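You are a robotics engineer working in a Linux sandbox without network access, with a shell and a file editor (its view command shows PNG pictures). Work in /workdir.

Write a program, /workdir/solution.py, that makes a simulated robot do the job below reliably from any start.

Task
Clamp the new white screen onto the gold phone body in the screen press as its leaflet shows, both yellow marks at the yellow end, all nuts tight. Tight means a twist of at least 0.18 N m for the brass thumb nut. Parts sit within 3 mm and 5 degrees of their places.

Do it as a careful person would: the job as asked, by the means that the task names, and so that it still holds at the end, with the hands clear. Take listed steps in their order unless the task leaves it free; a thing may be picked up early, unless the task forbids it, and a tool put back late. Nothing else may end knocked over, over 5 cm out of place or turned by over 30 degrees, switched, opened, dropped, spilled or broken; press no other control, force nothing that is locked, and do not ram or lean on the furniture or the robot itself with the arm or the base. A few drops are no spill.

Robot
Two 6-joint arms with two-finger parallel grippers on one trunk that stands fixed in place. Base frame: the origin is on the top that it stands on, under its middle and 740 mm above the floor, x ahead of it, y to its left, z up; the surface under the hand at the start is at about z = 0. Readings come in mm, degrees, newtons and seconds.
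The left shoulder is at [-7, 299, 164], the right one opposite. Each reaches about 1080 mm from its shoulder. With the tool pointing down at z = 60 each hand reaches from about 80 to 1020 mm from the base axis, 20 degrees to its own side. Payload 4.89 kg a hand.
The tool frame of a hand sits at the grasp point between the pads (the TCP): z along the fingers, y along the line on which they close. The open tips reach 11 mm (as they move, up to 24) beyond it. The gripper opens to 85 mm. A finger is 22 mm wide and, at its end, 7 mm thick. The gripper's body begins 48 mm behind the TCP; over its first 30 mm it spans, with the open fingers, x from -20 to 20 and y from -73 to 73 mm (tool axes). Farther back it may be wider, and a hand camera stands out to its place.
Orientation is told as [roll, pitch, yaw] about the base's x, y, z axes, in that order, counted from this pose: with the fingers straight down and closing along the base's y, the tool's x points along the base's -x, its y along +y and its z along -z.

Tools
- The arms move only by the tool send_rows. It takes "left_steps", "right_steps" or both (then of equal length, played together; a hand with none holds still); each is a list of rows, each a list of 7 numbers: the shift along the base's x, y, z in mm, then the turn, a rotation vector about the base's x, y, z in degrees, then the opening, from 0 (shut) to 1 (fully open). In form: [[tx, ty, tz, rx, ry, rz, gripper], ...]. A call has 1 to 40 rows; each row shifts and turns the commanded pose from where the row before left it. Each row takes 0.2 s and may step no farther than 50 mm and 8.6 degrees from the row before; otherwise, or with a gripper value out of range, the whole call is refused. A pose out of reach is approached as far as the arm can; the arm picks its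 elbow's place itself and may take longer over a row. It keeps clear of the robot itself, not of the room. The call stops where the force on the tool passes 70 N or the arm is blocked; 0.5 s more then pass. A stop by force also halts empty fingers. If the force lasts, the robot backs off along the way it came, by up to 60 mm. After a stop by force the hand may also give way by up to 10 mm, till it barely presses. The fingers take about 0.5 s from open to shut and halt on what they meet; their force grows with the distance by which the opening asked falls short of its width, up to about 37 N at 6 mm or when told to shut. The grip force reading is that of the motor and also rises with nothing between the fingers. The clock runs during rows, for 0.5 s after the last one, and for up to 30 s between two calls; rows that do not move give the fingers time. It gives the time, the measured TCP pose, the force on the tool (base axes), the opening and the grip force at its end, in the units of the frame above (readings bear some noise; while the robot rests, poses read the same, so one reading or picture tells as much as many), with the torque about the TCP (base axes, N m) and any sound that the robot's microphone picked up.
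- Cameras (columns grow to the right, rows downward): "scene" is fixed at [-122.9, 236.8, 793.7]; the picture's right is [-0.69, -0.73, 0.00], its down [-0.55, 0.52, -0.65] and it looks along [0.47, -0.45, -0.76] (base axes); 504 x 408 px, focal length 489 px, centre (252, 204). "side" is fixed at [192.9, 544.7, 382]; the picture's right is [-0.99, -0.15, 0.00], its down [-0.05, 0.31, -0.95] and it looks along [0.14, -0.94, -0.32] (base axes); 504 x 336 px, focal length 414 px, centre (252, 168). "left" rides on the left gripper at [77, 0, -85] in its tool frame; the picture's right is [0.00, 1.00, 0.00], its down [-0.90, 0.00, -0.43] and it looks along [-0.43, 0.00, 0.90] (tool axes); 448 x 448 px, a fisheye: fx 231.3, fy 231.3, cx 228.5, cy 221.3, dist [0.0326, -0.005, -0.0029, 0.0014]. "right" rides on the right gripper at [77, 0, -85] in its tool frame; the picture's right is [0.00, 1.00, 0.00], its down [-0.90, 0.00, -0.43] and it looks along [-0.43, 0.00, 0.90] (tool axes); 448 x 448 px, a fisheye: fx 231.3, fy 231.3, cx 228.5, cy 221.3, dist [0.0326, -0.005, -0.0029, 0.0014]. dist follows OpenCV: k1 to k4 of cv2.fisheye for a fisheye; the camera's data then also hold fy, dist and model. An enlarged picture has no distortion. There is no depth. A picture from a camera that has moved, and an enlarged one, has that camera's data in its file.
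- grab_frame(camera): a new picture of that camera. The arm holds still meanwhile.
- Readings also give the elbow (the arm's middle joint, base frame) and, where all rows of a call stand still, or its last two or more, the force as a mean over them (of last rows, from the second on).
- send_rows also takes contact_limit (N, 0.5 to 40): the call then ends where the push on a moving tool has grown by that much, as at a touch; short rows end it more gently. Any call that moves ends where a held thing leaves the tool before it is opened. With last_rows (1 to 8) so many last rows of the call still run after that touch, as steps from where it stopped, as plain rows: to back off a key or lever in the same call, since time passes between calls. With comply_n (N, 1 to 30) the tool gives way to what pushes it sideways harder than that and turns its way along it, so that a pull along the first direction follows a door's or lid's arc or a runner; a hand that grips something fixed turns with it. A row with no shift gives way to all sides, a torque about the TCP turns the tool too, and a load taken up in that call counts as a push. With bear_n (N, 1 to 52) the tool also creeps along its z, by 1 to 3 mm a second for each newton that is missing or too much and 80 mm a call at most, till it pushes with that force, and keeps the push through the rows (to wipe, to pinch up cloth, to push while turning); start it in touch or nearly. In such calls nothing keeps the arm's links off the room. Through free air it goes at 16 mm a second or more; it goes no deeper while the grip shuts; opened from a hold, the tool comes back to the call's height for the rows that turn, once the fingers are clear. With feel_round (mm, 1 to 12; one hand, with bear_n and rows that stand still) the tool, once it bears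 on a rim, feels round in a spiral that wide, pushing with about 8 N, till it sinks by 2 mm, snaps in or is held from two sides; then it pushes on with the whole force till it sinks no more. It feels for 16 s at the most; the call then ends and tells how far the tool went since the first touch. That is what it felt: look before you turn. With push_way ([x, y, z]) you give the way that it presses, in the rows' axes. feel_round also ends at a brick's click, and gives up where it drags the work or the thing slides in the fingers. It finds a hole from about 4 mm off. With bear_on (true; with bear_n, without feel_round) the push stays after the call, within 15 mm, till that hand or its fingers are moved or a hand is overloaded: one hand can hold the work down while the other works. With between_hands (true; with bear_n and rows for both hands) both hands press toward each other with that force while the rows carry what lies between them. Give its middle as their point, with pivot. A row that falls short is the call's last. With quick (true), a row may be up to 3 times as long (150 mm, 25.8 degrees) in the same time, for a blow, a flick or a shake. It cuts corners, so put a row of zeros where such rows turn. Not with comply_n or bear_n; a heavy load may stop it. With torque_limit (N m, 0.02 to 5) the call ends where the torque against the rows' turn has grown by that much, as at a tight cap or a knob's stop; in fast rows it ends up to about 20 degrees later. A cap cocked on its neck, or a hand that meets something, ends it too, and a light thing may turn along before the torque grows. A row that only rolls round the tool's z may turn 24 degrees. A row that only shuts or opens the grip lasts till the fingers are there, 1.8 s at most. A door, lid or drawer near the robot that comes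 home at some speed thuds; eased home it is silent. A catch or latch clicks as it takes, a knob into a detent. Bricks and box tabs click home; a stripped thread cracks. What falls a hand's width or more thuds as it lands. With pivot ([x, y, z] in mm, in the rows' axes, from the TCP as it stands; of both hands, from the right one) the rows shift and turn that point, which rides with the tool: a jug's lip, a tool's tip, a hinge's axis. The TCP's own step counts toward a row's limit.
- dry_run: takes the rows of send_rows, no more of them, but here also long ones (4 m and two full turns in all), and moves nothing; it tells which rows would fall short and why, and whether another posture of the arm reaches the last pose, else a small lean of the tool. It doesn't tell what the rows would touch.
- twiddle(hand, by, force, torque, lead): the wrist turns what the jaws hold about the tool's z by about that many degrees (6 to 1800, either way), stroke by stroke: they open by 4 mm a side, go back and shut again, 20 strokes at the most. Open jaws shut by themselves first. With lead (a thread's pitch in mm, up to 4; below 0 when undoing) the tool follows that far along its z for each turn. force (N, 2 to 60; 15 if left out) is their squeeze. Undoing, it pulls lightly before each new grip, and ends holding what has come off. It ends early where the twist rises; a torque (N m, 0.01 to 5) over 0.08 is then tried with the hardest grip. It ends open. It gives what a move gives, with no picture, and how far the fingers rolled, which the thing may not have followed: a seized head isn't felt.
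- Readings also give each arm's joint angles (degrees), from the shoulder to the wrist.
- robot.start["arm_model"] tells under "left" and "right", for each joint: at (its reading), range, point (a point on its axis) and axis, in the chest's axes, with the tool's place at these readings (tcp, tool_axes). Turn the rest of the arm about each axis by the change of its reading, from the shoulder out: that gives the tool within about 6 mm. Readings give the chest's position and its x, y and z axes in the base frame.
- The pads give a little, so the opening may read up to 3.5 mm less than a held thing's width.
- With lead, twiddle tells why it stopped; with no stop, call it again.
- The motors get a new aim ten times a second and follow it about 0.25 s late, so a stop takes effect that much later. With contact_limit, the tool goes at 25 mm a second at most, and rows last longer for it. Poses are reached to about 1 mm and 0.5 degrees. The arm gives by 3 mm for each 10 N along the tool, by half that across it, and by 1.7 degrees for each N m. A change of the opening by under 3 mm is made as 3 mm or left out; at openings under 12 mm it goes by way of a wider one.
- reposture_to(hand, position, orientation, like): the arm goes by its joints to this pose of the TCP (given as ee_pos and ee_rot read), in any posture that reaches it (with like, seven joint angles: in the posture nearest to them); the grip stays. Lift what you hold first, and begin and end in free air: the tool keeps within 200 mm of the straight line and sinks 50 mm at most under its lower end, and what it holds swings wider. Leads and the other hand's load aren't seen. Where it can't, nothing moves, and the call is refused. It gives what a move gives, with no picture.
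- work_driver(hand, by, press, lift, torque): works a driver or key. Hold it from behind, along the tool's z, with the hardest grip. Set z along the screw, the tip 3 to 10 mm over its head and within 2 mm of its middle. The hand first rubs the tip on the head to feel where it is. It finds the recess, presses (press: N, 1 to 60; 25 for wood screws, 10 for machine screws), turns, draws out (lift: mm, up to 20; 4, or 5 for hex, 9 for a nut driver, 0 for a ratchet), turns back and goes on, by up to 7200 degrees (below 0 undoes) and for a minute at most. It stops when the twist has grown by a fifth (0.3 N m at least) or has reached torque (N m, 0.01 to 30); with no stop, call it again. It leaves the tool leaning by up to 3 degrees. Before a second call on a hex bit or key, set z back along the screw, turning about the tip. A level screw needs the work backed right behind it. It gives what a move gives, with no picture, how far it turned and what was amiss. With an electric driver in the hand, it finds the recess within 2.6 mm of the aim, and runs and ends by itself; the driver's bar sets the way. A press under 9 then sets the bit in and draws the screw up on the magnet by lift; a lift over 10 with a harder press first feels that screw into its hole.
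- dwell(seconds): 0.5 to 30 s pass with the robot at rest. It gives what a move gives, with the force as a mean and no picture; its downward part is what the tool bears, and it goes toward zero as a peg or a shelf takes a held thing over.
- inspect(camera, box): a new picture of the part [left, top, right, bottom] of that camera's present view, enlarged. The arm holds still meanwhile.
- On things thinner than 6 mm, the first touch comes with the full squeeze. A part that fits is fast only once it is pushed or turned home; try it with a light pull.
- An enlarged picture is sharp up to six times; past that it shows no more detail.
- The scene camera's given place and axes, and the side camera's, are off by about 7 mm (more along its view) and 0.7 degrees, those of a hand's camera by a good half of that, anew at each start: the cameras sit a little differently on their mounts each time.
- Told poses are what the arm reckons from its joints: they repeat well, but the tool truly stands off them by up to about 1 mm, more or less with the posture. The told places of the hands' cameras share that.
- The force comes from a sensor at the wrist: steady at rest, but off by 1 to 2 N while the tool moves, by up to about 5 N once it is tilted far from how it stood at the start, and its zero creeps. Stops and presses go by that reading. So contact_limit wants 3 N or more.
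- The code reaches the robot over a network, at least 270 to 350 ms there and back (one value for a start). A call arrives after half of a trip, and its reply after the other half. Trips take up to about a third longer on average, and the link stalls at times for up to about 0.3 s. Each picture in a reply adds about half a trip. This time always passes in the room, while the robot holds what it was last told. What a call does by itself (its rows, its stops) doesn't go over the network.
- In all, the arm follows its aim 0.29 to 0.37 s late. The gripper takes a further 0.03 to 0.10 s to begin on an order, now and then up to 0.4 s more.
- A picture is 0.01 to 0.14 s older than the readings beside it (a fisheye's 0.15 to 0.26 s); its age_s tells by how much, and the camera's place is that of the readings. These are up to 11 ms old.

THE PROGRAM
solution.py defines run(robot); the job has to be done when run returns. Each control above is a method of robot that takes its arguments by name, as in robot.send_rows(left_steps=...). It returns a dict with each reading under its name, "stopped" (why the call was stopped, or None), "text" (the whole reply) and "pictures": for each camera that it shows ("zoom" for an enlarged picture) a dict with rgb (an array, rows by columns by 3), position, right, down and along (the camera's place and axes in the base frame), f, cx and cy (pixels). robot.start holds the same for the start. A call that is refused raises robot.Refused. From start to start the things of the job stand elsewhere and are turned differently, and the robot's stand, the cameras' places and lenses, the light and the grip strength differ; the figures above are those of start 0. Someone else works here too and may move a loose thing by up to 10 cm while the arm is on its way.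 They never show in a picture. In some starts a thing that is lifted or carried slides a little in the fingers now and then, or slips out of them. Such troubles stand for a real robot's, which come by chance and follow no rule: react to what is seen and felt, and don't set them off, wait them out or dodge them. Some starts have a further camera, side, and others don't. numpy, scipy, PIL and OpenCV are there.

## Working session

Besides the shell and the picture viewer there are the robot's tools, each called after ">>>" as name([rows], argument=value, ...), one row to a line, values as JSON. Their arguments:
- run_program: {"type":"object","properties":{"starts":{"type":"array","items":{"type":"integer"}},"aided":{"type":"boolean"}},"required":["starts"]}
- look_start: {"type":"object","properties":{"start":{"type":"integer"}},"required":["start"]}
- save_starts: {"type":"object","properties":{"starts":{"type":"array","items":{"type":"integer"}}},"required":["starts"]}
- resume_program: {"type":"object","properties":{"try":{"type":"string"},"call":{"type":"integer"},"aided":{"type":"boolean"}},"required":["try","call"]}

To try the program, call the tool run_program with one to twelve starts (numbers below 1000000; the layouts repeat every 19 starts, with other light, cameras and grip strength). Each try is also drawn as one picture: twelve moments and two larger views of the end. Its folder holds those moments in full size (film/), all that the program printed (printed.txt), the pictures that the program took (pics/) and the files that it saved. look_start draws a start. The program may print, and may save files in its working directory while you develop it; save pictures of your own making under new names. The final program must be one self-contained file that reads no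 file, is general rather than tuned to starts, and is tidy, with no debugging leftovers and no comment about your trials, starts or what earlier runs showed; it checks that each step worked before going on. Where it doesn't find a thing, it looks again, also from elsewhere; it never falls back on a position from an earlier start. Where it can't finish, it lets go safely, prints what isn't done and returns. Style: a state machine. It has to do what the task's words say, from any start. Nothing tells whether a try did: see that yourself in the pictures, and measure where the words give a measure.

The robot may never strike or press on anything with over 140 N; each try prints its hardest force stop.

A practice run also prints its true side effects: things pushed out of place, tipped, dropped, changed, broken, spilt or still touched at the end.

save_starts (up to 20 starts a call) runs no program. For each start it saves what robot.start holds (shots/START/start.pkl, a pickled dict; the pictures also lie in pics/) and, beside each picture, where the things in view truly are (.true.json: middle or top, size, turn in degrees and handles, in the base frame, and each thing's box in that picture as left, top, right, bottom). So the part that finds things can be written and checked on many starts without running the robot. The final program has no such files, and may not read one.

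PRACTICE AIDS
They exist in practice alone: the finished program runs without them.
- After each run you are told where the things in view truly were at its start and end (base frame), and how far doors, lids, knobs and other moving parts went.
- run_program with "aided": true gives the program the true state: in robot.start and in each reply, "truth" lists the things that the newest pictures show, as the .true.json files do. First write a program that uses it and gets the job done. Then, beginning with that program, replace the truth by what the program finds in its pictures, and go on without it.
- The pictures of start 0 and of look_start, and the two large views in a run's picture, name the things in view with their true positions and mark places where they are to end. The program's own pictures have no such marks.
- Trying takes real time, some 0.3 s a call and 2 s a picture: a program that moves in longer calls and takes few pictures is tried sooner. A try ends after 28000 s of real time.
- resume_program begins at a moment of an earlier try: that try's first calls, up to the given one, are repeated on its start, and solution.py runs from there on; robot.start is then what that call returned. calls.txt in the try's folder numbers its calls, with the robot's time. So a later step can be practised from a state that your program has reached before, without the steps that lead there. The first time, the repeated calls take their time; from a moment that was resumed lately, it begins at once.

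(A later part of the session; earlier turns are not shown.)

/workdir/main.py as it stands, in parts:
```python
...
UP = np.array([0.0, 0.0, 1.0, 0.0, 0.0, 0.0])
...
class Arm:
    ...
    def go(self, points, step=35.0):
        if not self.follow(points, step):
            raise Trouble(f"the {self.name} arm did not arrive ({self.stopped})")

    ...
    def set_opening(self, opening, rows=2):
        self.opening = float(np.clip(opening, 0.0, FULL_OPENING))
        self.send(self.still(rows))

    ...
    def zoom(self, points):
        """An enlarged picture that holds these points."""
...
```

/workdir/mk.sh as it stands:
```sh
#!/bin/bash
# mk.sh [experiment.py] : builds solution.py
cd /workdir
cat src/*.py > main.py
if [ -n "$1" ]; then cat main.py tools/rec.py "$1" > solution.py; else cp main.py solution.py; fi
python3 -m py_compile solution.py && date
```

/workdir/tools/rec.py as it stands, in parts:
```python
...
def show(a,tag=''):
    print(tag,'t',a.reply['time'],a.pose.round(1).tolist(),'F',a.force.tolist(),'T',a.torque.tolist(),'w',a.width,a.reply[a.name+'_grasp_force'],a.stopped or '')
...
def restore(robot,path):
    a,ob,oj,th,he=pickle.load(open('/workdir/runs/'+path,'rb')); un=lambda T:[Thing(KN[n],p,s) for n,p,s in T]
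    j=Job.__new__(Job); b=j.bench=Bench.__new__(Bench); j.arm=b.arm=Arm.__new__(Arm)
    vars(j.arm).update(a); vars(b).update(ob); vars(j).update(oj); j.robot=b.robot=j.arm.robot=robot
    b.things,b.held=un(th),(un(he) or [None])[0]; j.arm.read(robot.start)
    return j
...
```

>>> run_program(starts=[3,4,5,6,7,8], aided=true)

```text
start 3: the program ran to its end; ended at 491 s after 249 calls; force stops 1, the hardest at 70 N; side effects: none; picture: runs/019_start3/film.png
truly, at the start (base frame, mm): gold phone body middle [151.0, -71.0, 4.0], turned 74.0 degrees; new white screen middle [296.0, -270.0, 15.0], turned -90.0 degrees; red pressure plate middle [439.0, -228.0, 17.0], turned 10.0 degrees; orange buffer middle [414.0, -355.0, 8.0], turned 160.0 degrees; orange buffer middle [88.0, -225.0, 8.0], turned 103.0 degrees; orange buffer middle [246.0, -464.0, 8.0], turned 113.0 degrees; orange buffer middle [217.0, -153.0, 8.0], turned 177.0 degrees; brass thumb nut middle [469.0, -335.0, 7.0], turned 66.0 degrees; brass thumb nut middle [345.0, -431.0, 7.0], turned 89.0 degrees; brass thumb nut middle [309.0, -361.0, 7.0], turned 98.0 degrees; brass thumb nut middle [452.0, -398.0, 7.0], turned 111.0 degrees; screen press leaflet middle [619.0, -195.0, 133.0], turned -90.0 degrees; rear housing middle [356.0, 220.0, 14.0], turned -90.0 degrees; folded orange t-shirt middle [270.0, -712.0, 29.0], turned -89.0 degrees; folded orange t-shirt middle [277.0, -709.0, 9.0], turned -91.0 degrees; screen rest middle [296.0, -270.0, 7.0], turned -90.0 degrees
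truly, at the end (base frame, mm): gold phone body middle [356.0, -39.0, 18.0], turned -90.0 degrees; new white screen middle [298.0, -234.0, 10.0], turned -90.0 degrees; red pressure plate middle [439.0, -228.0, 17.0], turned 10.0 degrees; orange buffer middle [414.0, -355.0, 8.0], turned 160.0 degrees; orange buffer middle [88.0, -225.0, 8.0], turned 103.0 degrees; orange buffer middle [246.0, -464.0, 8.0], turned 113.0 degrees; orange buffer middle [217.0, -153.0, 8.0], turned 177.0 degrees; brass thumb nut middle [469.0, -335.0, 7.0], turned 66.0 degrees; brass thumb nut middle [345.0, -431.0, 7.0], turned 89.0 degrees; brass thumb nut middle [309.0, -361.0, 7.0], turned 98.0 degrees; brass thumb nut middle [452.0, -398.0, 7.0], turned 111.0 degrees; screen rest middle [297.0, -269.0, 7.0], turned -90.0 degrees; screen press leaflet middle [619.0, -195.0, 133.0], turned -90.0 degrees; bar phone leaflet middle [620.0, 365.0, 133.0], turned -90.0 degrees; steel inner frame middle [416.0, 345.0, 4.0], turned -90.0 degrees; number keypad middle [416.0, 505.0, 3.0], turned -90.0 degrees
lay_screen: the fingers missed the new white screen
lay_screen: the fingers missed the new white screen
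lay_screen: the fingers missed the new white screen
lay_screen: the fingers missed the new white screen
lay_screen: the screen does not lie flat in the body
lay_screen: the fingers missed the new white screen
lay_screen: the fingers missed the new white screen
Not done: lay screen and the steps after it.

start 4: the program ran to its end; ended at 832 s after 519 calls; force stops 0; side effects: none; picture: runs/019_start4/film.png
truly, at the start (base frame, mm): gold phone body middle [275.0, -165.0, 4.0], turned -101.0 degrees; new white screen middle [236.0, -282.0, 15.0], turned -78.0 degrees; red pressure plate middle [451.0, -220.0, 17.0], turned 0.0 degrees; orange buffer middle [562.0, -446.0, 8.0], turned 157.0 degrees; orange buffer middle [358.0, -239.0, 8.0], turned -28.0 degrees; orange buffer middle [165.0, -400.0, 8.0], turned 152.0 degrees; orange buffer middle [431.0, -445.0, 8.0], turned 159.0 degrees; brass thumb nut middle [367.0, -379.0, 7.0], turned 81.0 degrees; brass thumb nut middle [303.0, -364.0, 7.0], turned 122.0 degrees; brass thumb nut middle [436.0, -344.0, 7.0], turned 68.0 degrees; brass thumb nut middle [479.0, -478.0, 7.0], turned -76.0 degrees; screen press leaflet middle [619.0, -195.0, 133.0], turned -90.0 degrees; folded orange t-shirt middle [270.0, -712.0, 29.0], turned -89.0 degrees; folded orange t-shirt middle [277.0, -709.0, 9.0], turned -91.0 degrees; rear housing middle [356.0, 220.0, 14.0], turned -90.0 degrees; screen rest middle [236.0, -282.0, 7.0], turned -78.0 degrees
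truly, at the end (base frame, mm): gold phone body middle [357.0, -40.0, 18.0], turned -90.0 degrees; new white screen middle [356.0, -40.0, 22.0], turned -90.0 degrees; red pressure plate middle [357.0, -39.0, 40.0], turned 90.0 degrees; orange buffer middle [406.0, -85.0, 40.0], turned -163.0 degrees; orange buffer middle [407.0, 6.0, 40.0], turned -8.0 degrees; orange buffer middle [165.0, -400.0, 8.0], turned 152.0 degrees; orange buffer middle [307.0, -86.0, 40.0], turned -140.0 degrees; brass thumb nut middle [367.0, -379.0, 7.0], turned 81.0 degrees; brass thumb nut middle [303.0, -364.0, 7.0], turned 122.0 degrees; brass thumb nut middle [436.0, -344.0, 7.0], turned 68.0 degrees; brass thumb nut middle [479.0, -478.0, 7.0], turned -76.0 degrees; screen rest middle [236.0, -282.0, 7.0], turned -78.0 degrees; bar phone leaflet middle [620.0, 365.0, 133.0], turned -90.0 degrees; number keypad middle [416.0, 505.0, 3.0], turned -90.0 degrees; steel inner frame middle [416.0, 345.0, 4.0], turned -90.0 degrees; call key strip middle [346.0, 505.0, 3.0], turned -90.0 degrees
put_buffer: the right arm did not arrive (stopped in row 9 (right hand): the arm was blocked (arm near the robot's body); the commanded pose is now thput_buffer: the right arm did not arrive (stopped in row 9 (right hand): the arm was blocked (arm near the robot's body); the commanded pose is now thput_buffer: the right arm did not arrive (stopped in row 9 (right hand): the arm was blocked (arm near the robot's body); the commanded pose is now thput_buffer: the right arm did not arrive (stopped in row 9 (right hand): the arm was blocked (arm near the robot's body); the commanded pose is now thput_buffer: the right arm did not arrive (stopped in row 10 (right hand): the arm was blocked (arm near the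 robot's body); the commanded pose is now tput_buffer: the right arm did not arrive (stopped in row 10 (right hand): the arm was blocked (arm near the robot's body); the commanded pose is now tput_buffer: the right arm did not arrive (stopped in row 9 (right hand): the arm was blocked (arm near the robot's body); the commanded pose is now thNot done: put buffer and the steps after it.

start 5: the program ran to its end; ended at 265 s after 103 calls; force stops 0; side effects: none; picture: runs/019_start5/film.png
truly, at the start (base frame, mm): gold phone body middle [157.0, -81.0, 4.0], turned -173.0 degrees; new white screen middle [214.0, -200.0, 15.0], turned -94.0 degrees; red pressure plate middle [390.0, -161.0, 17.0], turned 0.0 degrees; orange buffer middle [444.0, -417.0, 8.0], turned 100.0 degrees; orange buffer middle [252.0, -65.0, 8.0], turned 76.0 degrees; orange buffer middle [403.0, -286.0, 8.0], turned 172.0 degrees; orange buffer middle [238.0, -271.0, 8.0], turned -64.0 degrees; brass thumb nut middle [281.0, -338.0, 7.0], turned 118.0 degrees; brass thumb nut middle [224.0, -327.0, 7.0], turned -50.0 degrees; brass thumb nut middle [339.0, -287.0, 7.0], turned 38.0 degrees; brass thumb nut middle [298.0, -401.0, 7.0], turned 100.0 degrees; folded orange t-shirt middle [220.0, -662.0, 29.0], turned -89.0 degrees; folded orange t-shirt middle [227.0, -659.0, 9.0], turned -91.0 degrees; screen press leaflet middle [569.0, -145.0, 133.0], turned -90.0 degrees; screen rest middle [214.0, -200.0, 7.0], turned -94.0 degrees; rear housing middle [306.0, 270.0, 14.0], turned -90.0 degrees
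truly, at the end (base frame, mm): gold phone body middle [161.0, 8.0, 4.0], turned -173.0 degrees; new white screen middle [214.0, -200.0, 15.0], turned -94.0 degrees; red pressure plate middle [390.0, -161.0, 17.0], turned 0.0 degrees; orange buffer middle [444.0, -417.0, 8.0], turned 100.0 degrees; orange buffer middle [252.0, -65.0, 8.0], turned 76.0 degrees; orange buffer middle [403.0, -286.0, 8.0], turned 172.0 degrees; orange buffer middle [238.0, -271.0, 8.0], turned -64.0 degrees; brass thumb nut middle [281.0, -338.0, 7.0], turned 118.0 degrees; brass thumb nut middle [224.0, -327.0, 7.0], turned -50.0 degrees; brass thumb nut middle [339.0, -287.0, 7.0], turned 38.0 degrees; brass thumb nut middle [298.0, -401.0, 7.0], turned 100.0 degrees; screen press leaflet middle [569.0, -145.0, 133.0], turned -90.0 degrees; bar phone leaflet middle [570.0, 415.0, 133.0], turned -90.0 degrees; steel inner frame middle [366.0, 395.0, 4.0], turned -90.0 degrees; number keypad middle [366.0, 555.0, 3.0], turned -90.0 degrees; call key strip middle [296.0, 555.0, 3.0], turned -90.0 degrees
lay_body: the gold phone body is no longer where it was
lay_body: the right arm did not arrive (stopped in row 22 (right hand): the arm was blocked; the commanded pose is now the measured one)
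lay_body: the right arm did not arrive (stopped in row 23 (right hand): the arm was blocked (hand on something outside); the commanded pose is now thelay_body: the right arm did not arrive (stopped in row 23 (right hand): the arm was blocked; the commanded pose is now the measured one)
lay_body: the right arm did not arrive (stopped in row 24 (right hand): the arm was blocked (hand on something outside); the commanded pose is now thelay_body: the right arm did not arrive (stopped in row 23 (right hand): the arm was blocked; the commanded pose is now the measured one)
lay_body: the right arm did not arrive (stopped in row 24 (right hand): the arm was blocked; the commanded pose is now the measured one)
Not done: lay body and the steps after it.

start 6: the program ran to its end; ended at 4435 s after 795 calls; force stops 0; side effects: none; picture: runs/019_start6/film.png
truly, at the start (base frame, mm): gold phone body middle [166.0, -231.0, 4.0], turned -143.0 degrees; new white screen middle [226.0, -428.0, 15.0], turned -59.0 degrees; red pressure plate middle [445.0, -410.0, 17.0], turned 3.0 degrees; orange buffer middle [76.0, -611.0, 8.0], turned 44.0 degrees; orange buffer middle [369.0, -528.0, 8.0], turned 139.0 degrees; orange buffer middle [436.0, -674.0, 8.0], turned 11.0 degrees; orange buffer middle [179.0, -680.0, 8.0], turned 156.0 degrees; brass thumb nut middle [251.0, -532.0, 7.0], turned 132.0 degrees; brass thumb nut middle [329.0, -607.0, 7.0], turned 43.0 degrees; brass thumb nut middle [324.0, -552.0, 7.0], turned 27.0 degrees; brass thumb nut middle [371.0, -689.0, 7.0], turned -74.0 degrees; rear housing middle [356.0, 20.0, 14.0], turned -90.0 degrees; folded orange t-shirt middle [270.0, -912.0, 29.0], turned -89.0 degrees; folded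 orange t-shirt middle [277.0, -909.0, 9.0], turned -91.0 degrees; steel inner frame middle [416.0, 145.0, 4.0], turned -90.0 degrees; new display middle [281.0, 160.0, 3.0], turned -90.0 degrees
truly, at the end (base frame, mm): gold phone body middle [357.0, -240.0, 18.0], turned -90.0 degrees; new white screen middle [356.0, -240.0, 22.0], turned -90.0 degrees; red pressure plate middle [356.0, -240.0, 40.0], turned 90.0 degrees; orange buffer middle [307.0, -194.0, 40.0], turned -26.0 degrees; orange buffer middle [406.0, -193.0, 40.0], turned -106.0 degrees; orange buffer middle [307.0, -286.0, 40.0], turned 56.0 degrees; orange buffer middle [406.0, -286.0, 40.0], turned -110.0 degrees; brass thumb nut middle [306.0, -194.0, 55.0], turned 72.0 degrees; brass thumb nut middle [306.0, -286.0, 55.0], turned 120.0 degrees; brass thumb nut middle [406.0, -194.0, 55.0], turned 100.0 degrees; brass thumb nut middle [406.0, -286.0, 55.0], turned -13.0 degrees; rear housing middle [356.0, 20.0, 14.0], turned -90.0 degrees; screen rest middle [226.0, -428.0, 7.0], turned -59.0 degrees; number keypad middle [416.0, 305.0, 3.0], turned -90.0 degrees; call key strip middle [346.0, 305.0, 3.0], turned -90.0 degrees; screen press leaflet middle [619.0, -405.0, 133.0], turned -89.0 degrees
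run_nut_down: the nut does not run down
run_nut_down: the nut does not run down
run_nut_down: the nut does not run down
run_nut_down: the nut does not run down
run_nut_down: the nut does not run down
run_nut_down: the nut does not run down
run_nut_down: the nut does not run down
Not done: run nut down and the steps after it.

start 7: the program ran to its end; ended at 351 s after 181 calls; force stops 0; side effects: none; picture: runs/019_start7/film.png
truly, at the start (base frame, mm): gold phone body middle [144.0, -122.0, 4.0], turned -69.0 degrees; new white screen middle [287.0, -222.0, 15.0], turned -94.0 degrees; red pressure plate middle [433.0, -224.0, 17.0], turned 2.0 degrees; orange buffer middle [171.0, -421.0, 8.0], turned 121.0 degrees; orange buffer middle [153.0, -235.0, 8.0], turned -68.0 degrees; orange buffer middle [307.0, -282.0, 8.0], turned -55.0 degrees; orange buffer middle [307.0, -483.0, 8.0], turned -101.0 degrees; brass thumb nut middle [470.0, -343.0, 7.0], turned 88.0 degrees; brass thumb nut middle [235.0, -319.0, 7.0], turned -109.0 degrees; brass thumb nut middle [368.0, -359.0, 7.0], turned 73.0 degrees; brass thumb nut middle [248.0, -376.0, 7.0], turned -147.0 degrees; screen press leaflet middle [619.0, -195.0, 133.0], turned -90.0 degrees; folded orange t-shirt middle [270.0, -712.0, 29.0], turned -89.0 degrees; folded orange t-shirt middle [277.0, -709.0, 9.0], turned -91.0 degrees; screen rest middle [287.0, -222.0, 7.0], turned -94.0 degrees; rear housing middle [356.0, 220.0, 14.0], turned -90.0 degrees
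truly, at the end (base frame, mm): gold phone body middle [356.0, -40.0, 18.0], turned -90.0 degrees; new white screen middle [329.0, -145.0, 7.0], turned -86.0 degrees; red pressure plate middle [433.0, -224.0, 17.0], turned 2.0 degrees; orange buffer middle [171.0, -421.0, 8.0], turned 121.0 degrees; orange buffer middle [153.0, -235.0, 8.0], turned -68.0 degrees; orange buffer middle [307.0, -282.0, 8.0], turned -55.0 degrees; orange buffer middle [307.0, -483.0, 8.0], turned -101.0 degrees; brass thumb nut middle [470.0, -343.0, 7.0], turned 88.0 degrees; brass thumb nut middle [235.0, -319.0, 7.0], turned -109.0 degrees; brass thumb nut middle [368.0, -359.0, 7.0], turned 73.0 degrees; brass thumb nut middle [248.0, -376.0, 7.0], turned -147.0 degrees; screen rest middle [287.0, -222.0, 7.0], turned -94.0 degrees; bar phone leaflet middle [620.0, 365.0, 133.0], turned -90.0 degrees; steel inner frame middle [416.0, 345.0, 4.0], turned -90.0 degrees; number keypad middle [416.0, 505.0, 3.0], turned -90.0 degrees; call key strip middle [346.0, 505.0, 3.0], turned -90.0 degrees
recover: the new white screen is not in the hand as it should be
lay_screen: a new white screen is out of reach
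lay_screen: a new white screen is out of reach
lay_screen: a new white screen is out of reach
lay_screen: a new white screen is out of reach
lay_screen: a new white screen is out of reach
lay_screen: a new white screen is out of reach
Not done: lay screen and the steps after it.

start 8: the program ran to its end; ended at 226 s after 103 calls; force stops 0; side effects: none; picture: runs/019_start8/film.png
truly, at the start (base frame, mm): gold phone body middle [203.0, -275.0, 4.0], turned 79.0 degrees; new white screen middle [229.0, -363.0, 15.0], turned -92.0 degrees; red pressure plate middle [394.0, -309.0, 17.0], turned 2.0 degrees; orange buffer middle [340.0, -539.0, 8.0], turned -155.0 degrees; orange buffer middle [360.0, -414.0, 8.0], turned -177.0 degrees; orange buffer middle [206.0, -124.0, 8.0], turned 164.0 degrees; orange buffer middle [304.0, -265.0, 8.0], turned -16.0 degrees; brass thumb nut middle [280.0, -452.0, 7.0], turned 131.0 degrees; brass thumb nut middle [216.0, -427.0, 7.0], turned 131.0 degrees; brass thumb nut middle [279.0, -535.0, 7.0], turned -120.0 degrees; brass thumb nut middle [391.0, -501.0, 7.0], turned 16.0 degrees; folded orange t-shirt middle [220.0, -812.0, 29.0], turned -89.0 degrees; folded orange t-shirt middle [227.0, -809.0, 9.0], turned -91.0 degrees; bar phone leaflet middle [570.0, 265.0, 133.0], turned -90.0 degrees; screen press leaflet middle [569.0, -295.0, 133.0], turned -90.0 degrees; rear housing middle [306.0, 120.0, 14.0], turned -90.0 degrees
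truly, at the end (base frame, mm): gold phone body middle [306.0, -139.0, 18.0], turned -90.0 degrees; new white screen middle [229.0, -363.0, 15.0], turned -92.0 degrees; red pressure plate middle [394.0, -309.0, 17.0], turned 2.0 degrees; orange buffer middle [340.0, -539.0, 8.0], turned -155.0 degrees; orange buffer middle [360.0, -414.0, 8.0], turned -177.0 degrees; orange buffer middle [206.0, -124.0, 8.0], turned 164.0 degrees; orange buffer middle [304.0, -265.0, 8.0], turned -16.0 degrees; brass thumb nut middle [280.0, -452.0, 7.0], turned 131.0 degrees; brass thumb nut middle [216.0, -427.0, 7.0], turned 131.0 degrees; brass thumb nut middle [279.0, -535.0, 7.0], turned -120.0 degrees; brass thumb nut middle [391.0, -501.0, 7.0], turned 16.0 degrees; screen press leaflet middle [569.0, -295.0, 133.0], turned -90.0 degrees; bar phone leaflet middle [570.0, 265.0, 133.0], turned -90.0 degrees; number keypad middle [366.0, 405.0, 3.0], turned -90.0 degrees; call key strip middle [296.0, 405.0, 3.0], turned -90.0 degrees; steel inner frame middle [366.0, 245.0, 4.0], turned -90.0 degrees
lay_screen: the right arm did not arrive (stopped in row 18 (right hand): the arm was blocked (hand on something outside); the commanded pose is now tlay_screen: the right arm did not arrive (stopped in row 17 (right hand): the arm was blocked (hand on something outside); the commanded pose is now tlay_screen: the right arm did not arrive (stopped in row 17 (right hand): the arm was blocked (hand on something outside); the commanded pose is now tlay_screen: the right arm did not arrive (stopped in row 17 (right hand): the arm was blocked (hand on something outside); the commanded pose is now tlay_screen: the right arm did not arrive (stopped in row 17 (right hand): the arm was blocked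 (hand on something outside); the commanded pose is now tlay_screen: the right arm did not arrive (stopped in row 17 (right hand): the arm was blocked (hand on something outside); the commanded pose is now tlay_screen: the right arm did not arrive (stopped in row 17 (right hand): the arm was blocked (hand on something outside); the commanded pose is now tNot done: lay screen and the steps after it.
```

```bash
cd /workdir && for s in 3 7; do echo "#### $s"; cut -c1-170 runs/019_start$s/notes.txt | head -60; done
```

```text
#### 3
seen screen:0.93 body:0.91 buffer:0.90 buffer:0.90 nut:0.89 nut:0.89 plate:0.89 press:0.89 nut:0.88 nut:0.86 buffer:0.85 buffer:0.76 screen:0.74 nut:0.71 nut:0.70 screen:
press 0.87 7 [355.62, -39.96, 0.0, 0.0, 0.0, 0.13] 1.0 [3.71, -0.58, -1.48, -0.3, 0.23, -0.07]
== lay_body call 28 t 66.2
examine gold phone body 0.91 [150.91, -71.06, -0.31, -1.23, -0.2, 164.28] 1.0 1.0
  look gold phone body [0.22, 0.14, 1.32, 1.17, 0.31, -0.05] 1.0
  take gold phone body [150.3, -69.8, 26.0, -0.3, -0.1, 164.3] [0.35, -1.36, -2.53, 0.3, 0.1, -0.08] w 58.0 1.1 [-0.1, 0.5, 5.0]
  look gold phone body [3.86, -0.87, 6.35, -1.65, -6.48, -1.63] 0.1
lay_body: the gold phone body is not in the hand as it should be
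== lay_body call 55 t 113.2
  look gold phone body [1.33, 1.91, 1.41, 0.08, -0.4, -0.43] 0.08
  look gold phone body [0.92, -2.52, 1.29, 0.42, -0.12, 0.35] 0.08
  look gold phone body [-1.3, 1.74, 1.3, 0.49, 0.78, -0.18] 0.08
examine: nothing gold phone body 0.61 [549.71, -754.13, 0.0, 0.0, 0.0, 165.0]
examine gold phone body 0.61 [295.07, -268.07, 11.87, 1.03, -1.58, 0.11] 0.41 0.42
examine: nothing gold phone body 0.6 [117.13, -1014.56, 0.0, 0.0, 0.0, 115.0]
examine: nothing gold phone body 0.54 [109.25, -377.73, 0.0, 0.0, 0.0, 37.0]
examine: nothing gold phone body 0.54 [449.77, -874.9, 0.0, 0.0, 0.0, 139.0]
examine: nothing gold phone body 0.54 [13.32, 33.67, 0.0, 0.0, 0.0, -2.0]
examine: nothing gold phone body 0.53 [-5.6, -16.41, 0.0, 0.0, 0.0, -122.0]
examine: nothing gold phone body 0.53 [20.33, -569.45, 0.0, 0.0, 0.0, -35.0]
examine gold phone body 0.92 [149.43, -74.98, 0.92, -1.08, 0.12, 164.93] 1.0 1.0
  look gold phone body [-0.22, 0.43, 0.14, 1.06, 0.06, -0.05] 1.0
  take gold phone body [149.5, -75.8, 23.5, 0.1, -0.2, 165.1] [0.01, 0.35, 0.01, -0.1, 0.2, -0.23] w 58.0 30.6 [0.1, 0.7, 0.9]
  look gold phone body [0.27, 0.6, -0.07, -0.04, -0.08, 0.08] 1.0
  lowered [0.34, -0.17, 0.79, -0.06, 0.09, -0.38] [0.7, 0.8, 0.4]
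  look gold phone body [0.64, -0.58, 0.7, 0.53, 0.06, -0.31] 1.0
== lay_screen call 116 t 255.6
examine new white screen 0.93 [296.12, -269.64, 12.1, -0.68, -0.39, 0.1] 1.0 1.0
  look new white screen [-0.18, -0.04, 0.87, 0.53, 0.28, -0.01] 1.0
  take new white screen [296.6, -270.2, 37.0, 0.2, 0.0, -0.0] [-0.68, 0.53, -3.28, -0.2, 0.0, 0.09] w 43.6 0.4 [0.3, 0.0, 1.8]
lay_screen: the fingers missed the new white screen
== lay_screen call 137 t 289.0
  look new white screen [-3.84, -2.08, 6.33, 3.82, -0.13, -0.42] 0.57
  look new white screen [-0.12, 0.86, 7.51, -5.18, 1.32, -0.37] 0.63
examine new white screen 0.71 [296.65, -264.34, 13.52, -1.35, 0.5, 0.29] 1.0 1.0
  look new white screen [-0.19, -0.15, -0.59, 1.17, -0.62, -0.08] 1.0
  take new white screen [297.1, -264.4, 37.1, 0.2, -0.2, 0.3] [-0.65, -0.1, -3.41, -0.2, 0.2, -0.07] w 42.8 3.7 [0.1, -0.6, 8.4]
lay_screen: the fingers missed the new white screen
== lay_screen call 159 t 327.6
  look new white screen [-3.9, -2.06, 6.1, 3.85, -0.15, -0.37] 0.57
  look new white screen [-0.11, 0.86, 8.07, -5.28, 1.69, -0.53] 0.63
examine new white screen 0.71 [296.93, -258.39, 13.38, -1.38, 0.64, 0.75] 1.0 1.0
  look new white screen [-0.02, -0.08, -0.52, 1.2, -0.76, -0.1] 1.0
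  take new white screen [296.6, -258.3, 33.8, -0.1, 0.1, 0.8] [0.3, -0.18, -0.19, 0.1, -0.1, -0.13] w 46.4 0.1 [0.6, 0.7, 0.4]
lay_screen: the fingers missed the new white screen
== lay_screen call 178 t 361.5
  look new white screen [-3.88, -2.13, 6.23, 3.88, -0.04, -0.36] 0.57
  look new white screen [-0.13, 0.78, 7.76, -6.64, 1.34, -0.4] 0.62
examine new white screen 0.71 [297.32, -253.38, 13.03, -1.0, 0.56, 0.98] 1.0 1.0
  look new white screen [-0.05, 0.23, -0.07, 0.75, -0.67, -0.05] 1.0
  take new white screen [297.3, -253.2, 33.5, 0.1, 0.1, 1.0] [-0.04, 0.06, 0.22, -0.1, -0.1, -0.05] w 46.4 0.0 [0.4, 0.0, -0.1]
lay_screen: the fingers missed the new white screen
== lay_screen call 197 t 395.3
  look new white screen [-0.93, 0.94, -0.46, -2.46, -0.75, -0.64] 0.62
  look new white screen [-0.78, -1.16, 4.99, 7.64, -0.11, -0.61] 0.55
  look new white screen [-0.53, 1.3, 7.44, -6.46, 1.25, -0.46] 0.62
lay_screen: the screen does not lie flat in the body
== lay_screen call 210 t 422.5
  look new white screen [-0.5, -1.27, 4.93, 7.73, -0.18, -0.56] 0.54
  look new white screen [-0.51, 1.73, 7.59, -6.41, 1.25, -0.53] 0.62
#### 7
seen plate:0.94 screen:0.92 body:0.91 nut:0.90 buffer:0.89 nut:0.89 buffer:0.88 nut:0.88 nut:0.88 press:0.86 buffer:0.81 buffer:0.75 screen:0.75 nut:0.73 screen:0.70 nut:
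press 0.87 7 [355.71, -40.04, 0.0, 0.0, 0.0, 0.15] 1.0 [0.72, -2.91, -5.41, -0.16, 0.19, 0.08]
== lay_body call 28 t 64.5
examine gold phone body 0.91 [144.5, -122.19, 0.94, 0.42, 0.04, 21.67] 1.0 1.0
  look gold phone body [-0.83, 0.61, -0.1, -0.69, 0.23, -0.12] 1.0
  take gold phone body [143.5, -121.7, 23.8, -0.1, 0.0, 21.8] [0.02, -0.19, -0.5, 0.1, 0.0, -0.25] w 58.1 22.0 [0.1, -0.3, 0.8]
  look gold phone body [0.2, 0.41, 0.02, 0.13, -0.1, 0.15] 1.0
  lowered [-0.33, 0.39, 0.76, -0.24, -0.03, -0.15] [0.3, -0.1, 0.8]
  look gold phone body [-0.02, 0.15, 0.46, 0.39, -0.11, -0.09] 1.0
== lay_screen call 58 t 115.1
examine new white screen 0.92 [286.45, -221.99, 12.11, -0.86, -0.41, -3.96] 0.96 1.0
  look new white screen [0.47, 0.28, 0.68, 0.61, 0.29, -0.05] 1.0
  take new white screen [286.8, -221.0, 33.8, 0.2, 0.0, -4.4] [0.13, -0.73, -0.26, -0.2, 0.0, 0.38] w 54.7 26.4 [-0.1, 0.1, 0.4]
lay_screen: the right arm did not arrive (stopped in row 6 (right hand): the held thing left the tool; the commanded pose is now the measured one)
  look new white screen [-0.0, 0.0, 0.0, 0.0, 0.0, 0.0] 0.0
recover: the new white screen is not in the hand as it should be
== lay_screen call 86 t 160.5
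  look new white screen [-0.8, -1.81, 4.91, 7.08, -0.19, -0.15] 0.55
  look new white screen [-1.1, 0.82, 8.29, -8.07, 2.22, -0.07] 0.6
examine: nothing new white screen 0.7 [0.33, 12.9, 13.0, 0.0, 0.0, 94.0]
examine: nothing new white screen 0.65 [593.66, -765.91, 13.0, 0.0, 0.0, 39.0]
examine: nothing new white screen 0.65 [136.35, -1055.8, 13.0, 0.0, 0.0, -11.0]
examine: nothing new white screen 0.61 [684.81, -344.91, 13.0, 0.0, 0.0, -89.0]
examine: nothing new white screen 0.61 [722.4, -380.08, 13.0, 0.0, 0.0, 111.0]
examine: nothing new white screen 0.58 [488.67, -883.79, 13.0, 0.0, 0.0, -125.0]
examine: nothing new white screen 0.56 [681.11, -412.5, 13.0, 0.0, 0.0, 159.0]
examine: nothing new white screen 0.54 [151.59, -1013.94, 13.0, 0.0, 0.0, 139.0]
examine new white screen 0.9 [328.81, -145.91, 4.53, -1.39, -5.45, 4.26] 1.0 1.0
lay_screen: a new white screen is out of reach
== lay_screen call 122 t 243.6
  look new white screen [-0.8, -1.71, 4.79, 7.17, -0.25, -0.06] 0.55
  look new white screen [-1.0, 1.19, 8.37, -8.79, 1.95, -0.16] 0.61
examine new white screen 0.71 [328.9, -145.9, 4.23, -1.01, -5.22, 4.26] 1.0 1.0
lay_screen: a new white screen is out of reach
== lay_screen call 132 t 260.5
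  look new white screen [-0.88, -1.77, 4.88, 6.95, -0.25, -0.16] 0.55
  look new white screen [-1.05, 1.27, 8.55, -8.67, 1.99, -0.17] 0.6
  look new white screen [-1.3, -1.51, 2.93, 10.29, -0.13, -0.14] 0.56
examine new white screen 0.71 [329.18, -145.51, 2.89, 0.24, -5.44, 4.23] 0.93 1.0
lay_screen: a new white screen is out of reach
== lay_screen call 144 t 283.0
  look new white screen [-0.79, -1.91, 4.47, 8.69, -0.14, -0.12] 0.56
  look new white screen [-0.96, 1.1, 8.31, -7.52, 2.36, -0.1] 0.58
  look new white screen [-0.99, -1.81, 2.84, 10.18, -0.15, -0.12] 0.56
examine new white screen 0.71 [328.77, -145.88, 5.56, -2.21, -5.77, 4.16] 1.0 1.0
lay_screen: a new white screen is out of reach
== lay_screen call 156 t 305.4
  look new white screen [-0.77, -1.76, 4.72, 7.28, -0.27, -0.08] 0.55
  look new white screen [-0.88, 1.1, 8.44, -8.27, 2.22, -0.11] 0.59
  look new white screen [-1.08, -1.61, 2.77, 10.16, -0.16, -0.08] 0.56
examine new white screen 0.71 [328.89, -145.75, 4.33, -1.37, -5.11, 4.23] 1.0 1.0
lay_screen: a new white screen is out of reach
== lay_screen call 168 t 327.7
  look new white screen [-0.97, -1.77, 4.89, 6.97, -0.22, -0.11] 0.56
  look new white screen [-0.92, 1.01, 8.61, -8.77, 2.0, -0.11] 0.6
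  look new white screen [-1.13, -1.6, 2.88, 10.06, -0.16, -0.09] 0.56
examine new white screen 0.71 [328.94, -145.89, 5.26, -1.94, -5.58, 4.19] 1.0 1.0
lay_screen: a new white screen is out of reach
Not done: lay screen and the steps after it.
```

View /workdir/runs/019_start3/film.png

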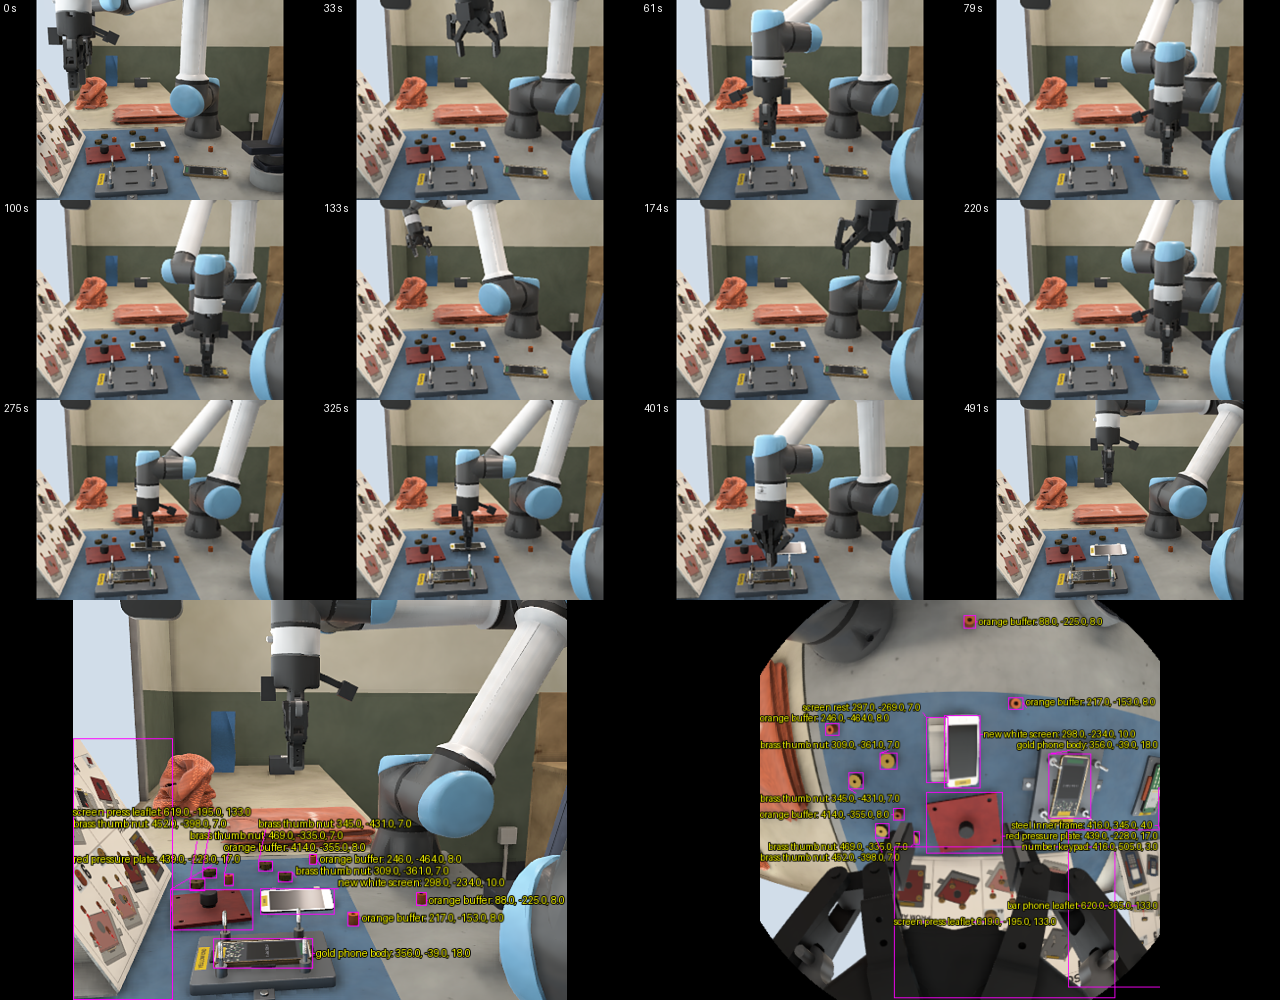

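```bash
cd /workdir && cat tools/calls.py; python3 tools/calls.py 019_start3 33 50 | cut -c1-220; python3 tools/calls.py 019_start3 120 137 | cut -c1-220;  python3 tools/calls.py 019_start3 165 178 | cut -c1-220
```

```text
import pickle,sys,numpy as np
st,log=pickle.load(open(f'/workdir/runs/{sys.argv[1]}/log.pkl','rb'))
a,b=int(sys.argv[2]),int(sys.argv[3])
for i,(n,k,o) in enumerate(log):
    if a<=i+1<=b:
        kk={x:(len(v) if 'steps' in x else v) for x,v in k.items()}
        if 'right_ee_pos' in o: print(i+1,o['time'],n[:5],*kk.values(),o['right_ee_pos'],o['right_ee_rot'],'F',o['right_ft_force'],'T',o['right_wrist_torque'],o['right_width'],o['right_grasp_force'],(o['stopped'] or '')[:70],o.get('sound',''))
        else: print(i+1,n,*kk.values())
33 inspect right [144, 149, 263, 268]
34 dry_run 11
35 78.6 send_ 14 [151.1, -69.8, 57.6] [0.1, -0.1, 164.3] F [-0.5, 0.6, 0.5] T [-0.11, -0.05, -0.01] 71.2 0.1  
36 inspect right [132, 125, 314, 307]
37 80.7 send_ 2 [151.5, -68.8, 58.8] [0.1, 0.0, 164.3] F [0.1, 0.7, 0.7] T [-0.12, 0.02, 0.0] 71.2 0.0  
38 83.6 send_ 10 7.0 [151.3, -69.4, 24.2] [0.1, 0.0, 164.3] F [-0.1, 0.8, 1.2] T [-0.12, 0.0, 0.0] 71.2 0.1  
39 85.0 send_ 2 [150.1, -71.3, 23.1] [0.1, 0.0, 164.3] F [0.0, 0.7, 0.6] T [-0.11, 0.02, 0.0] 71.2 0.0  
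40 86.3 send_ 2 [150.1, -71.3, 23.1] [0.1, 0.0, 164.3] F [0.0, 0.9, 0.3] T [-0.15, 0.01, 0.0] 71.2 0.0  
41 87.7 send_ 2 [151.0, -71.6, 22.9] [0.1, 0.0, 164.3] F [0.2, 0.9, 0.7] T [-0.13, 0.05, 0.02] 71.2 0.0  
42 89.0 send_ 2 [151.3, -71.3, 24.0] [0.1, 0.0, 163.8] F [-0.2, 0.4, 0.5] T [-0.06, 0.0, 0.01] 71.2 0.1  
43 90.4 send_ 2 [149.9, -71.4, 23.8] [0.1, 0.0, 164.3] F [0.2, 0.3, 0.2] T [-0.04, 0.04, 0.01] 71.2 0.0  
44 91.8 send_ 2 [151.0, -70.8, 23.0] [0.1, 0.0, 164.3] F [0.0, 0.3, 0.6] T [-0.06, 0.01, 0.01] 71.2 0.0  
45 93.1 send_ 2 [150.0, -70.7, 23.8] [0.1, 0.0, 164.3] F [0.0, -0.1, 0.7] T [0.0, 0.02, 0.01] 71.2 0.1  
46 94.5 send_ 2 [151.0, -71.5, 22.9] [0.1, 0.0, 164.3] F [-0.1, 0.5, 0.6] T [-0.09, 0.01, 0.02] 71.2 0.0  
47 95.8 send_ 2 [151.0, -71.5, 22.9] [0.1, 0.0, 164.3] F [-0.3, 0.5, 0.6] T [-0.08, -0.02, 0.01] 71.2 0.1  
48 97.2 send_ 2 [150.9, -71.6, 23.9] [0.1, 0.0, 163.8] F [0.2, 0.0, 0.1] T [0.0, 0.04, 0.02] 71.2 0.0  
49 98.6 send_ 2 [150.0, -70.2, 23.9] [0.1, 0.0, 164.3] F [0.5, 0.1, 0.6] T [-0.02, 0.06, 0.0] 71.2 0.1  
50 99.7 send_ 3 [150.3, -69.8, 26.0] [-0.3, -0.1, 164.3] F [-0.1, 0.5, 5.0] T [-0.21, 0.12, -0.02] 58.0 1.1 stopped in row 1 (right hand): the force on the tool passed its limit  
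120 263.2 send_ 5 [285.3, -223.6, 310.1] [0.2, 20.0, 41.3] F [0.6, 0.1, -0.1] T [-0.01, 0.06, -0.03] 85.2 0.1  
121 inspect right [136, 141, 269, 274]
122 dry_run 7
123 267.2 send_ 9 [295.1, -269.7, 68.4] [0.2, 0.0, 0.4] F [0.2, 0.9, 0.8] T [-0.13, 0.02, 0.05] 68.4 0.1  
124 inspect right [133, 129, 309, 305]
125 269.2 send_ 2 [295.0, -269.8, 68.3] [0.2, 0.0, 0.4] F [0.5, 0.7, 0.7] T [-0.1, 0.05, 0.05] 68.4 0.0  
126 272.1 send_ 10 7.0 [295.6, -270.6, 34.6] [0.2, 0.0, 0.4] F [0.0, -0.1, 0.2] T [0.0, 0.0, 0.01] 68.4 0.1  
127 273.5 send_ 2 [295.7, -270.3, 33.6] [0.2, 0.0, 0.4] F [-0.2, 0.5, 0.8] T [-0.07, -0.04, 0.02] 68.4 0.1  
128 274.8 send_ 2 [295.8, -269.4, 33.5] [0.2, 0.0, -0.1] F [0.2, 0.5, 0.8] T [-0.05, 0.04, 0.0] 68.4 0.0  
129 276.2 send_ 2 [295.8, -270.5, 33.7] [0.2, 0.0, -0.1] F [0.2, 0.6, 0.6] T [-0.07, 0.04, 0.0] 68.4 0.0  
130 277.5 send_ 2 [295.7, -269.3, 33.5] [0.2, 0.0, 0.4] F [0.5, 0.2, 1.1] T [0.0, 0.07, 0.0] 68.4 0.1  
131 278.9 send_ 2 [295.7, -269.3, 33.5] [0.2, 0.0, 0.4] F [0.1, 0.4, 1.2] T [-0.04, 0.02, 0.0] 68.4 0.0  
132 280.2 send_ 2 [295.7, -269.3, 33.5] [0.2, 0.0, -0.1] F [-0.3, 0.5, 0.4] T [-0.06, -0.05, 0.02] 68.4 0.1  
133 281.6 send_ 2 [295.9, -270.3, 34.4] [0.2, 0.0, -0.1] F [0.1, 0.8, 0.2] T [-0.11, 0.02, -0.01] 68.4 0.1  
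134 282.9 send_ 2 [295.9, -270.0, 33.3] [0.2, 0.0, -0.1] F [0.4, 0.6, 0.8] T [-0.09, 0.05, -0.01] 68.4 0.1  
135 285.1 send_ 3 [296.6, -270.2, 37.0] [0.2, 0.0, 0.0] F [0.3, 0.0, 1.8] T [-0.04, 0.04, 0.0] 43.6 0.4 stopped in row 3 (right hand): the held thing left the tool; the comma 
136 286.6 send_ 3 [296.4, -270.2, 36.2] [0.2, 0.0, 0.0] F [0.5, 0.2, -0.6] T [-0.05, 0.07, 0.0] 53.6 0.0  
137 289.0 send_ 7 [296.0, -270.1, 117.9] [0.2, 0.0, 0.0] F [0.1, 1.0, -0.9] T [-0.15, 0.03, -0.01] 53.6 0.0  
165 inspect right [182, 141, 314, 273]
166 342.4 send_ 5 [284.6, -212.0, 310.2] [0.2, 20.1, 42.8] F [1.6, 0.0, -0.2] T [0.01, 0.2, -0.04] 85.2 0.0  
167 inspect right [136, 142, 268, 274]
168 dry_run 7
169 346.6 send_ 9 [296.7, -258.6, 69.4] [-0.1, 0.1, 0.7] F [0.6, 0.4, 0.1] T [-0.06, 0.11, 0.02] 68.4 0.2  
170 inspect right [133, 129, 309, 305]
171 348.7 send_ 2 [296.8, -258.5, 69.5] [-0.1, 0.1, 0.8] F [1.0, 0.7, 0.1] T [-0.11, 0.17, 0.01] 68.4 0.0  
172 351.6 send_ 10 7.0 [297.2, -258.6, 34.8] [-0.1, 0.1, 0.8] F [0.7, 0.7, 0.9] T [-0.1, 0.1, -0.03] 68.4 0.0  
173 353.0 send_ 2 [297.1, -258.6, 34.0] [-0.1, 0.1, 0.8] F [0.7, 0.3, 0.6] T [-0.04, 0.1, -0.02] 68.4 0.0  
174 354.3 send_ 2 [297.1, -258.6, 34.0] [-0.1, 0.1, 0.8] F [0.8, 0.7, 0.6] T [-0.09, 0.12, -0.01] 68.4 0.1  
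175 355.7 send_ 2 [297.1, -258.6, 34.0] [-0.1, 0.1, 0.8] F [0.6, 0.6, 0.6] T [-0.07, 0.1, -0.02] 68.4 0.0  
176 357.4 send_ 3 [296.6, -258.3, 33.8] [-0.1, 0.1, 0.8] F [0.6, 0.7, 0.4] T [-0.1, 0.11, -0.02] 46.4 0.1  
177 359.2 send_ 3 [296.6, -258.3, 33.8] [-0.1, 0.1, 0.8] F [0.7, 0.6, 0.5] T [-0.08, 0.12, -0.01] 56.4 0.1  
178 361.5 send_ 7 [296.1, -258.5, 114.5] [-0.1, 0.1, 0.8] F [0.9, 0.5, -0.7] T [-0.08, 0.13, 0.0] 56.4 0.0  
```

```bash
cd /workdir && cat > /tmp/e.py <<'E'
def exp(robot):
    j=restore(robot,'019_start3/cp_116.pkl'); a=j.arm; a.aim=a.pose.copy(); b=j.bench
    def tr(): print('    ',[(t['centre'],t['tilt'],t['foot_top_z']) for t in robot.truth if t['name'] in('new white screen','screen rest')])
    pts=np.array([[296+x,-270+y,14] for x in(-15,15) for y in (-42,42)])
    a.zoom(pts); tr()
    for o in (64,60,57,54,51,46):
        a.set_opening(o,3); show(a,str(o)); tr()
        if o in (57,46): a.zoom(pts)
    a.go([a.aim+10*UP],5); show(a); a.zoom(pts); tr()
E
./mk.sh /tmp/e.py
```

```text
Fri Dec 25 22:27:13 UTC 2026
```

>>> resume_program(try="019_start3", call=134, aided=true)

```text
start 3: the program ran to its end; ended at 296 s after 11 calls; force stops 1, the hardest at 70 N; side effects: none; picture: runs/020_start3/film.png
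truly, at the start (base frame, mm): gold phone body middle [151.0, -71.0, 4.0], turned 74.0 degrees; new white screen middle [296.0, -270.0, 15.0], turned -90.0 degrees; red pressure plate middle [439.0, -228.0, 17.0], turned 10.0 degrees; orange buffer middle [414.0, -355.0, 8.0], turned 160.0 degrees; orange buffer middle [88.0, -225.0, 8.0], turned 103.0 degrees; orange buffer middle [246.0, -464.0, 8.0], turned 113.0 degrees; orange buffer middle [217.0, -153.0, 8.0], turned 177.0 degrees; brass thumb nut middle [469.0, -335.0, 7.0], turned 66.0 degrees; brass thumb nut middle [345.0, -431.0, 7.0], turned 89.0 degrees; brass thumb nut middle [309.0, -361.0, 7.0], turned 98.0 degrees; brass thumb nut middle [452.0, -398.0, 7.0], turned 111.0 degrees; screen press leaflet middle [619.0, -195.0, 133.0], turned -90.0 degrees; rear housing middle [356.0, 220.0, 14.0], turned -90.0 degrees; folded orange t-shirt middle [270.0, -712.0, 29.0], turned -89.0 degrees; folded orange t-shirt middle [277.0, -709.0, 9.0], turned -91.0 degrees; screen rest middle [296.0, -270.0, 7.0], turned -90.0 degrees
truly, at the end (base frame, mm): gold phone body middle [357.0, -40.0, 18.0], turned -90.0 degrees; new white screen middle [296.0, -261.0, 15.0], turned -90.0 degrees; red pressure plate middle [439.0, -228.0, 17.0], turned 10.0 degrees; orange buffer middle [414.0, -355.0, 8.0], turned 160.0 degrees; orange buffer middle [88.0, -225.0, 8.0], turned 103.0 degrees; orange buffer middle [246.0, -464.0, 8.0], turned 113.0 degrees; orange buffer middle [217.0, -153.0, 8.0], turned 177.0 degrees; brass thumb nut middle [469.0, -335.0, 7.0], turned 66.0 degrees; brass thumb nut middle [345.0, -431.0, 7.0], turned 89.0 degrees; brass thumb nut middle [309.0, -361.0, 7.0], turned 98.0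 degrees; brass thumb nut middle [452.0, -398.0, 7.0], turned 111.0 degrees; screen rest middle [297.0, -270.0, 7.0], turned -90.0 degrees; screen press leaflet middle [619.0, -195.0, 133.0], turned -90.0 degrees; bar phone leaflet middle [620.0, 365.0, 133.0], turned -90.0 degrees; number keypad middle [416.0, 505.0, 3.0], turned -90.0 degrees; steel inner frame middle [416.0, 345.0, 4.0], turned -90.0 degrees
     [([296.0, -270.0, 15.0], 0, [13.0, 16.0]), ([296.0, -270.0, 7.0], 0, [0.0, 13.0])]
64 t 285.2 [295.7, -270.2, 33.3, 0.2, 0.0, -0.1] F [0.5, 0.7, 0.3] T [-0.1, 0.07, -0.01] w 64.4 0.2 
     [([296.0, -270.0, 15.0], 0, [13.0, 16.0]), ([296.0, -270.0, 7.0], 0, [0.0, 13.0])]
60 t 286.9 [295.7, -270.2, 33.2, 0.2, 0.0, -0.1] F [0.4, 0.7, 0.6] T [-0.1, 0.06, -0.01] w 60.4 0.1 
     [([296.0, -270.0, 15.0], 0, [13.0, 16.0]), ([296.0, -270.0, 7.0], 0, [0.0, 13.0])]
57 t 288.5 [295.7, -270.2, 33.2, 0.2, 0.0, -0.1] F [0.4, 0.9, 0.2] T [-0.12, 0.06, -0.01] w 57.2 0.1 
     [([296.0, -270.0, 15.0], 0, [13.0, 16.0]), ([296.0, -270.0, 7.0], 0, [0.0, 13.0])]
54 t 290.5 [295.7, -270.2, 33.6, 0.3, 0.0, -0.1] F [0.5, 0.6, 1.5] T [-0.1, 0.07, 0.0] w 54.8 1.7 
     [([296.0, -270.0, 15.0], 1, [13.0, 17.0]), ([296.0, -270.0, 7.0], 0, [0.0, 13.0])]
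51 t 292.1 [296.0, -270.3, 35.8, 0.5, 0.0, -0.0] F [-0.9, 0.5, 6.1] T [-0.04, 0.15, -0.01] w 50.0 2.8 
     [([296.0, -268.0, 15.0], 3, [12.0, 18.0]), ([296.0, -270.0, 6.0], 0, [0.0, 13.0])]
46 t 293.7 [296.1, -269.9, 33.8, -0.1, 0.2, -0.1] F [0.2, 0.3, 0.9] T [0.03, 0.01, 0.03] w 46.0 0.2 stopped in row 3 (right hand): the held thing left the tool; the commanded pose is now the measured one
     [([296.0, -258.0, 20.0], 37, [2.0, 38.0]), ([297.0, -270.0, 7.0], 0, [0.0, 13.0])]
 t 295.7 [296.1, -270.1, 43.6, -0.1, 0.2, -0.1] F [0.9, 0.3, -0.5] T [-0.05, 0.13, -0.02] w 45.6 0.2 
     [([296.0, -261.0, 15.0], 0, [13.0, 16.0]), ([297.0, -270.0, 7.0], 0, [0.0, 13.0])]
```

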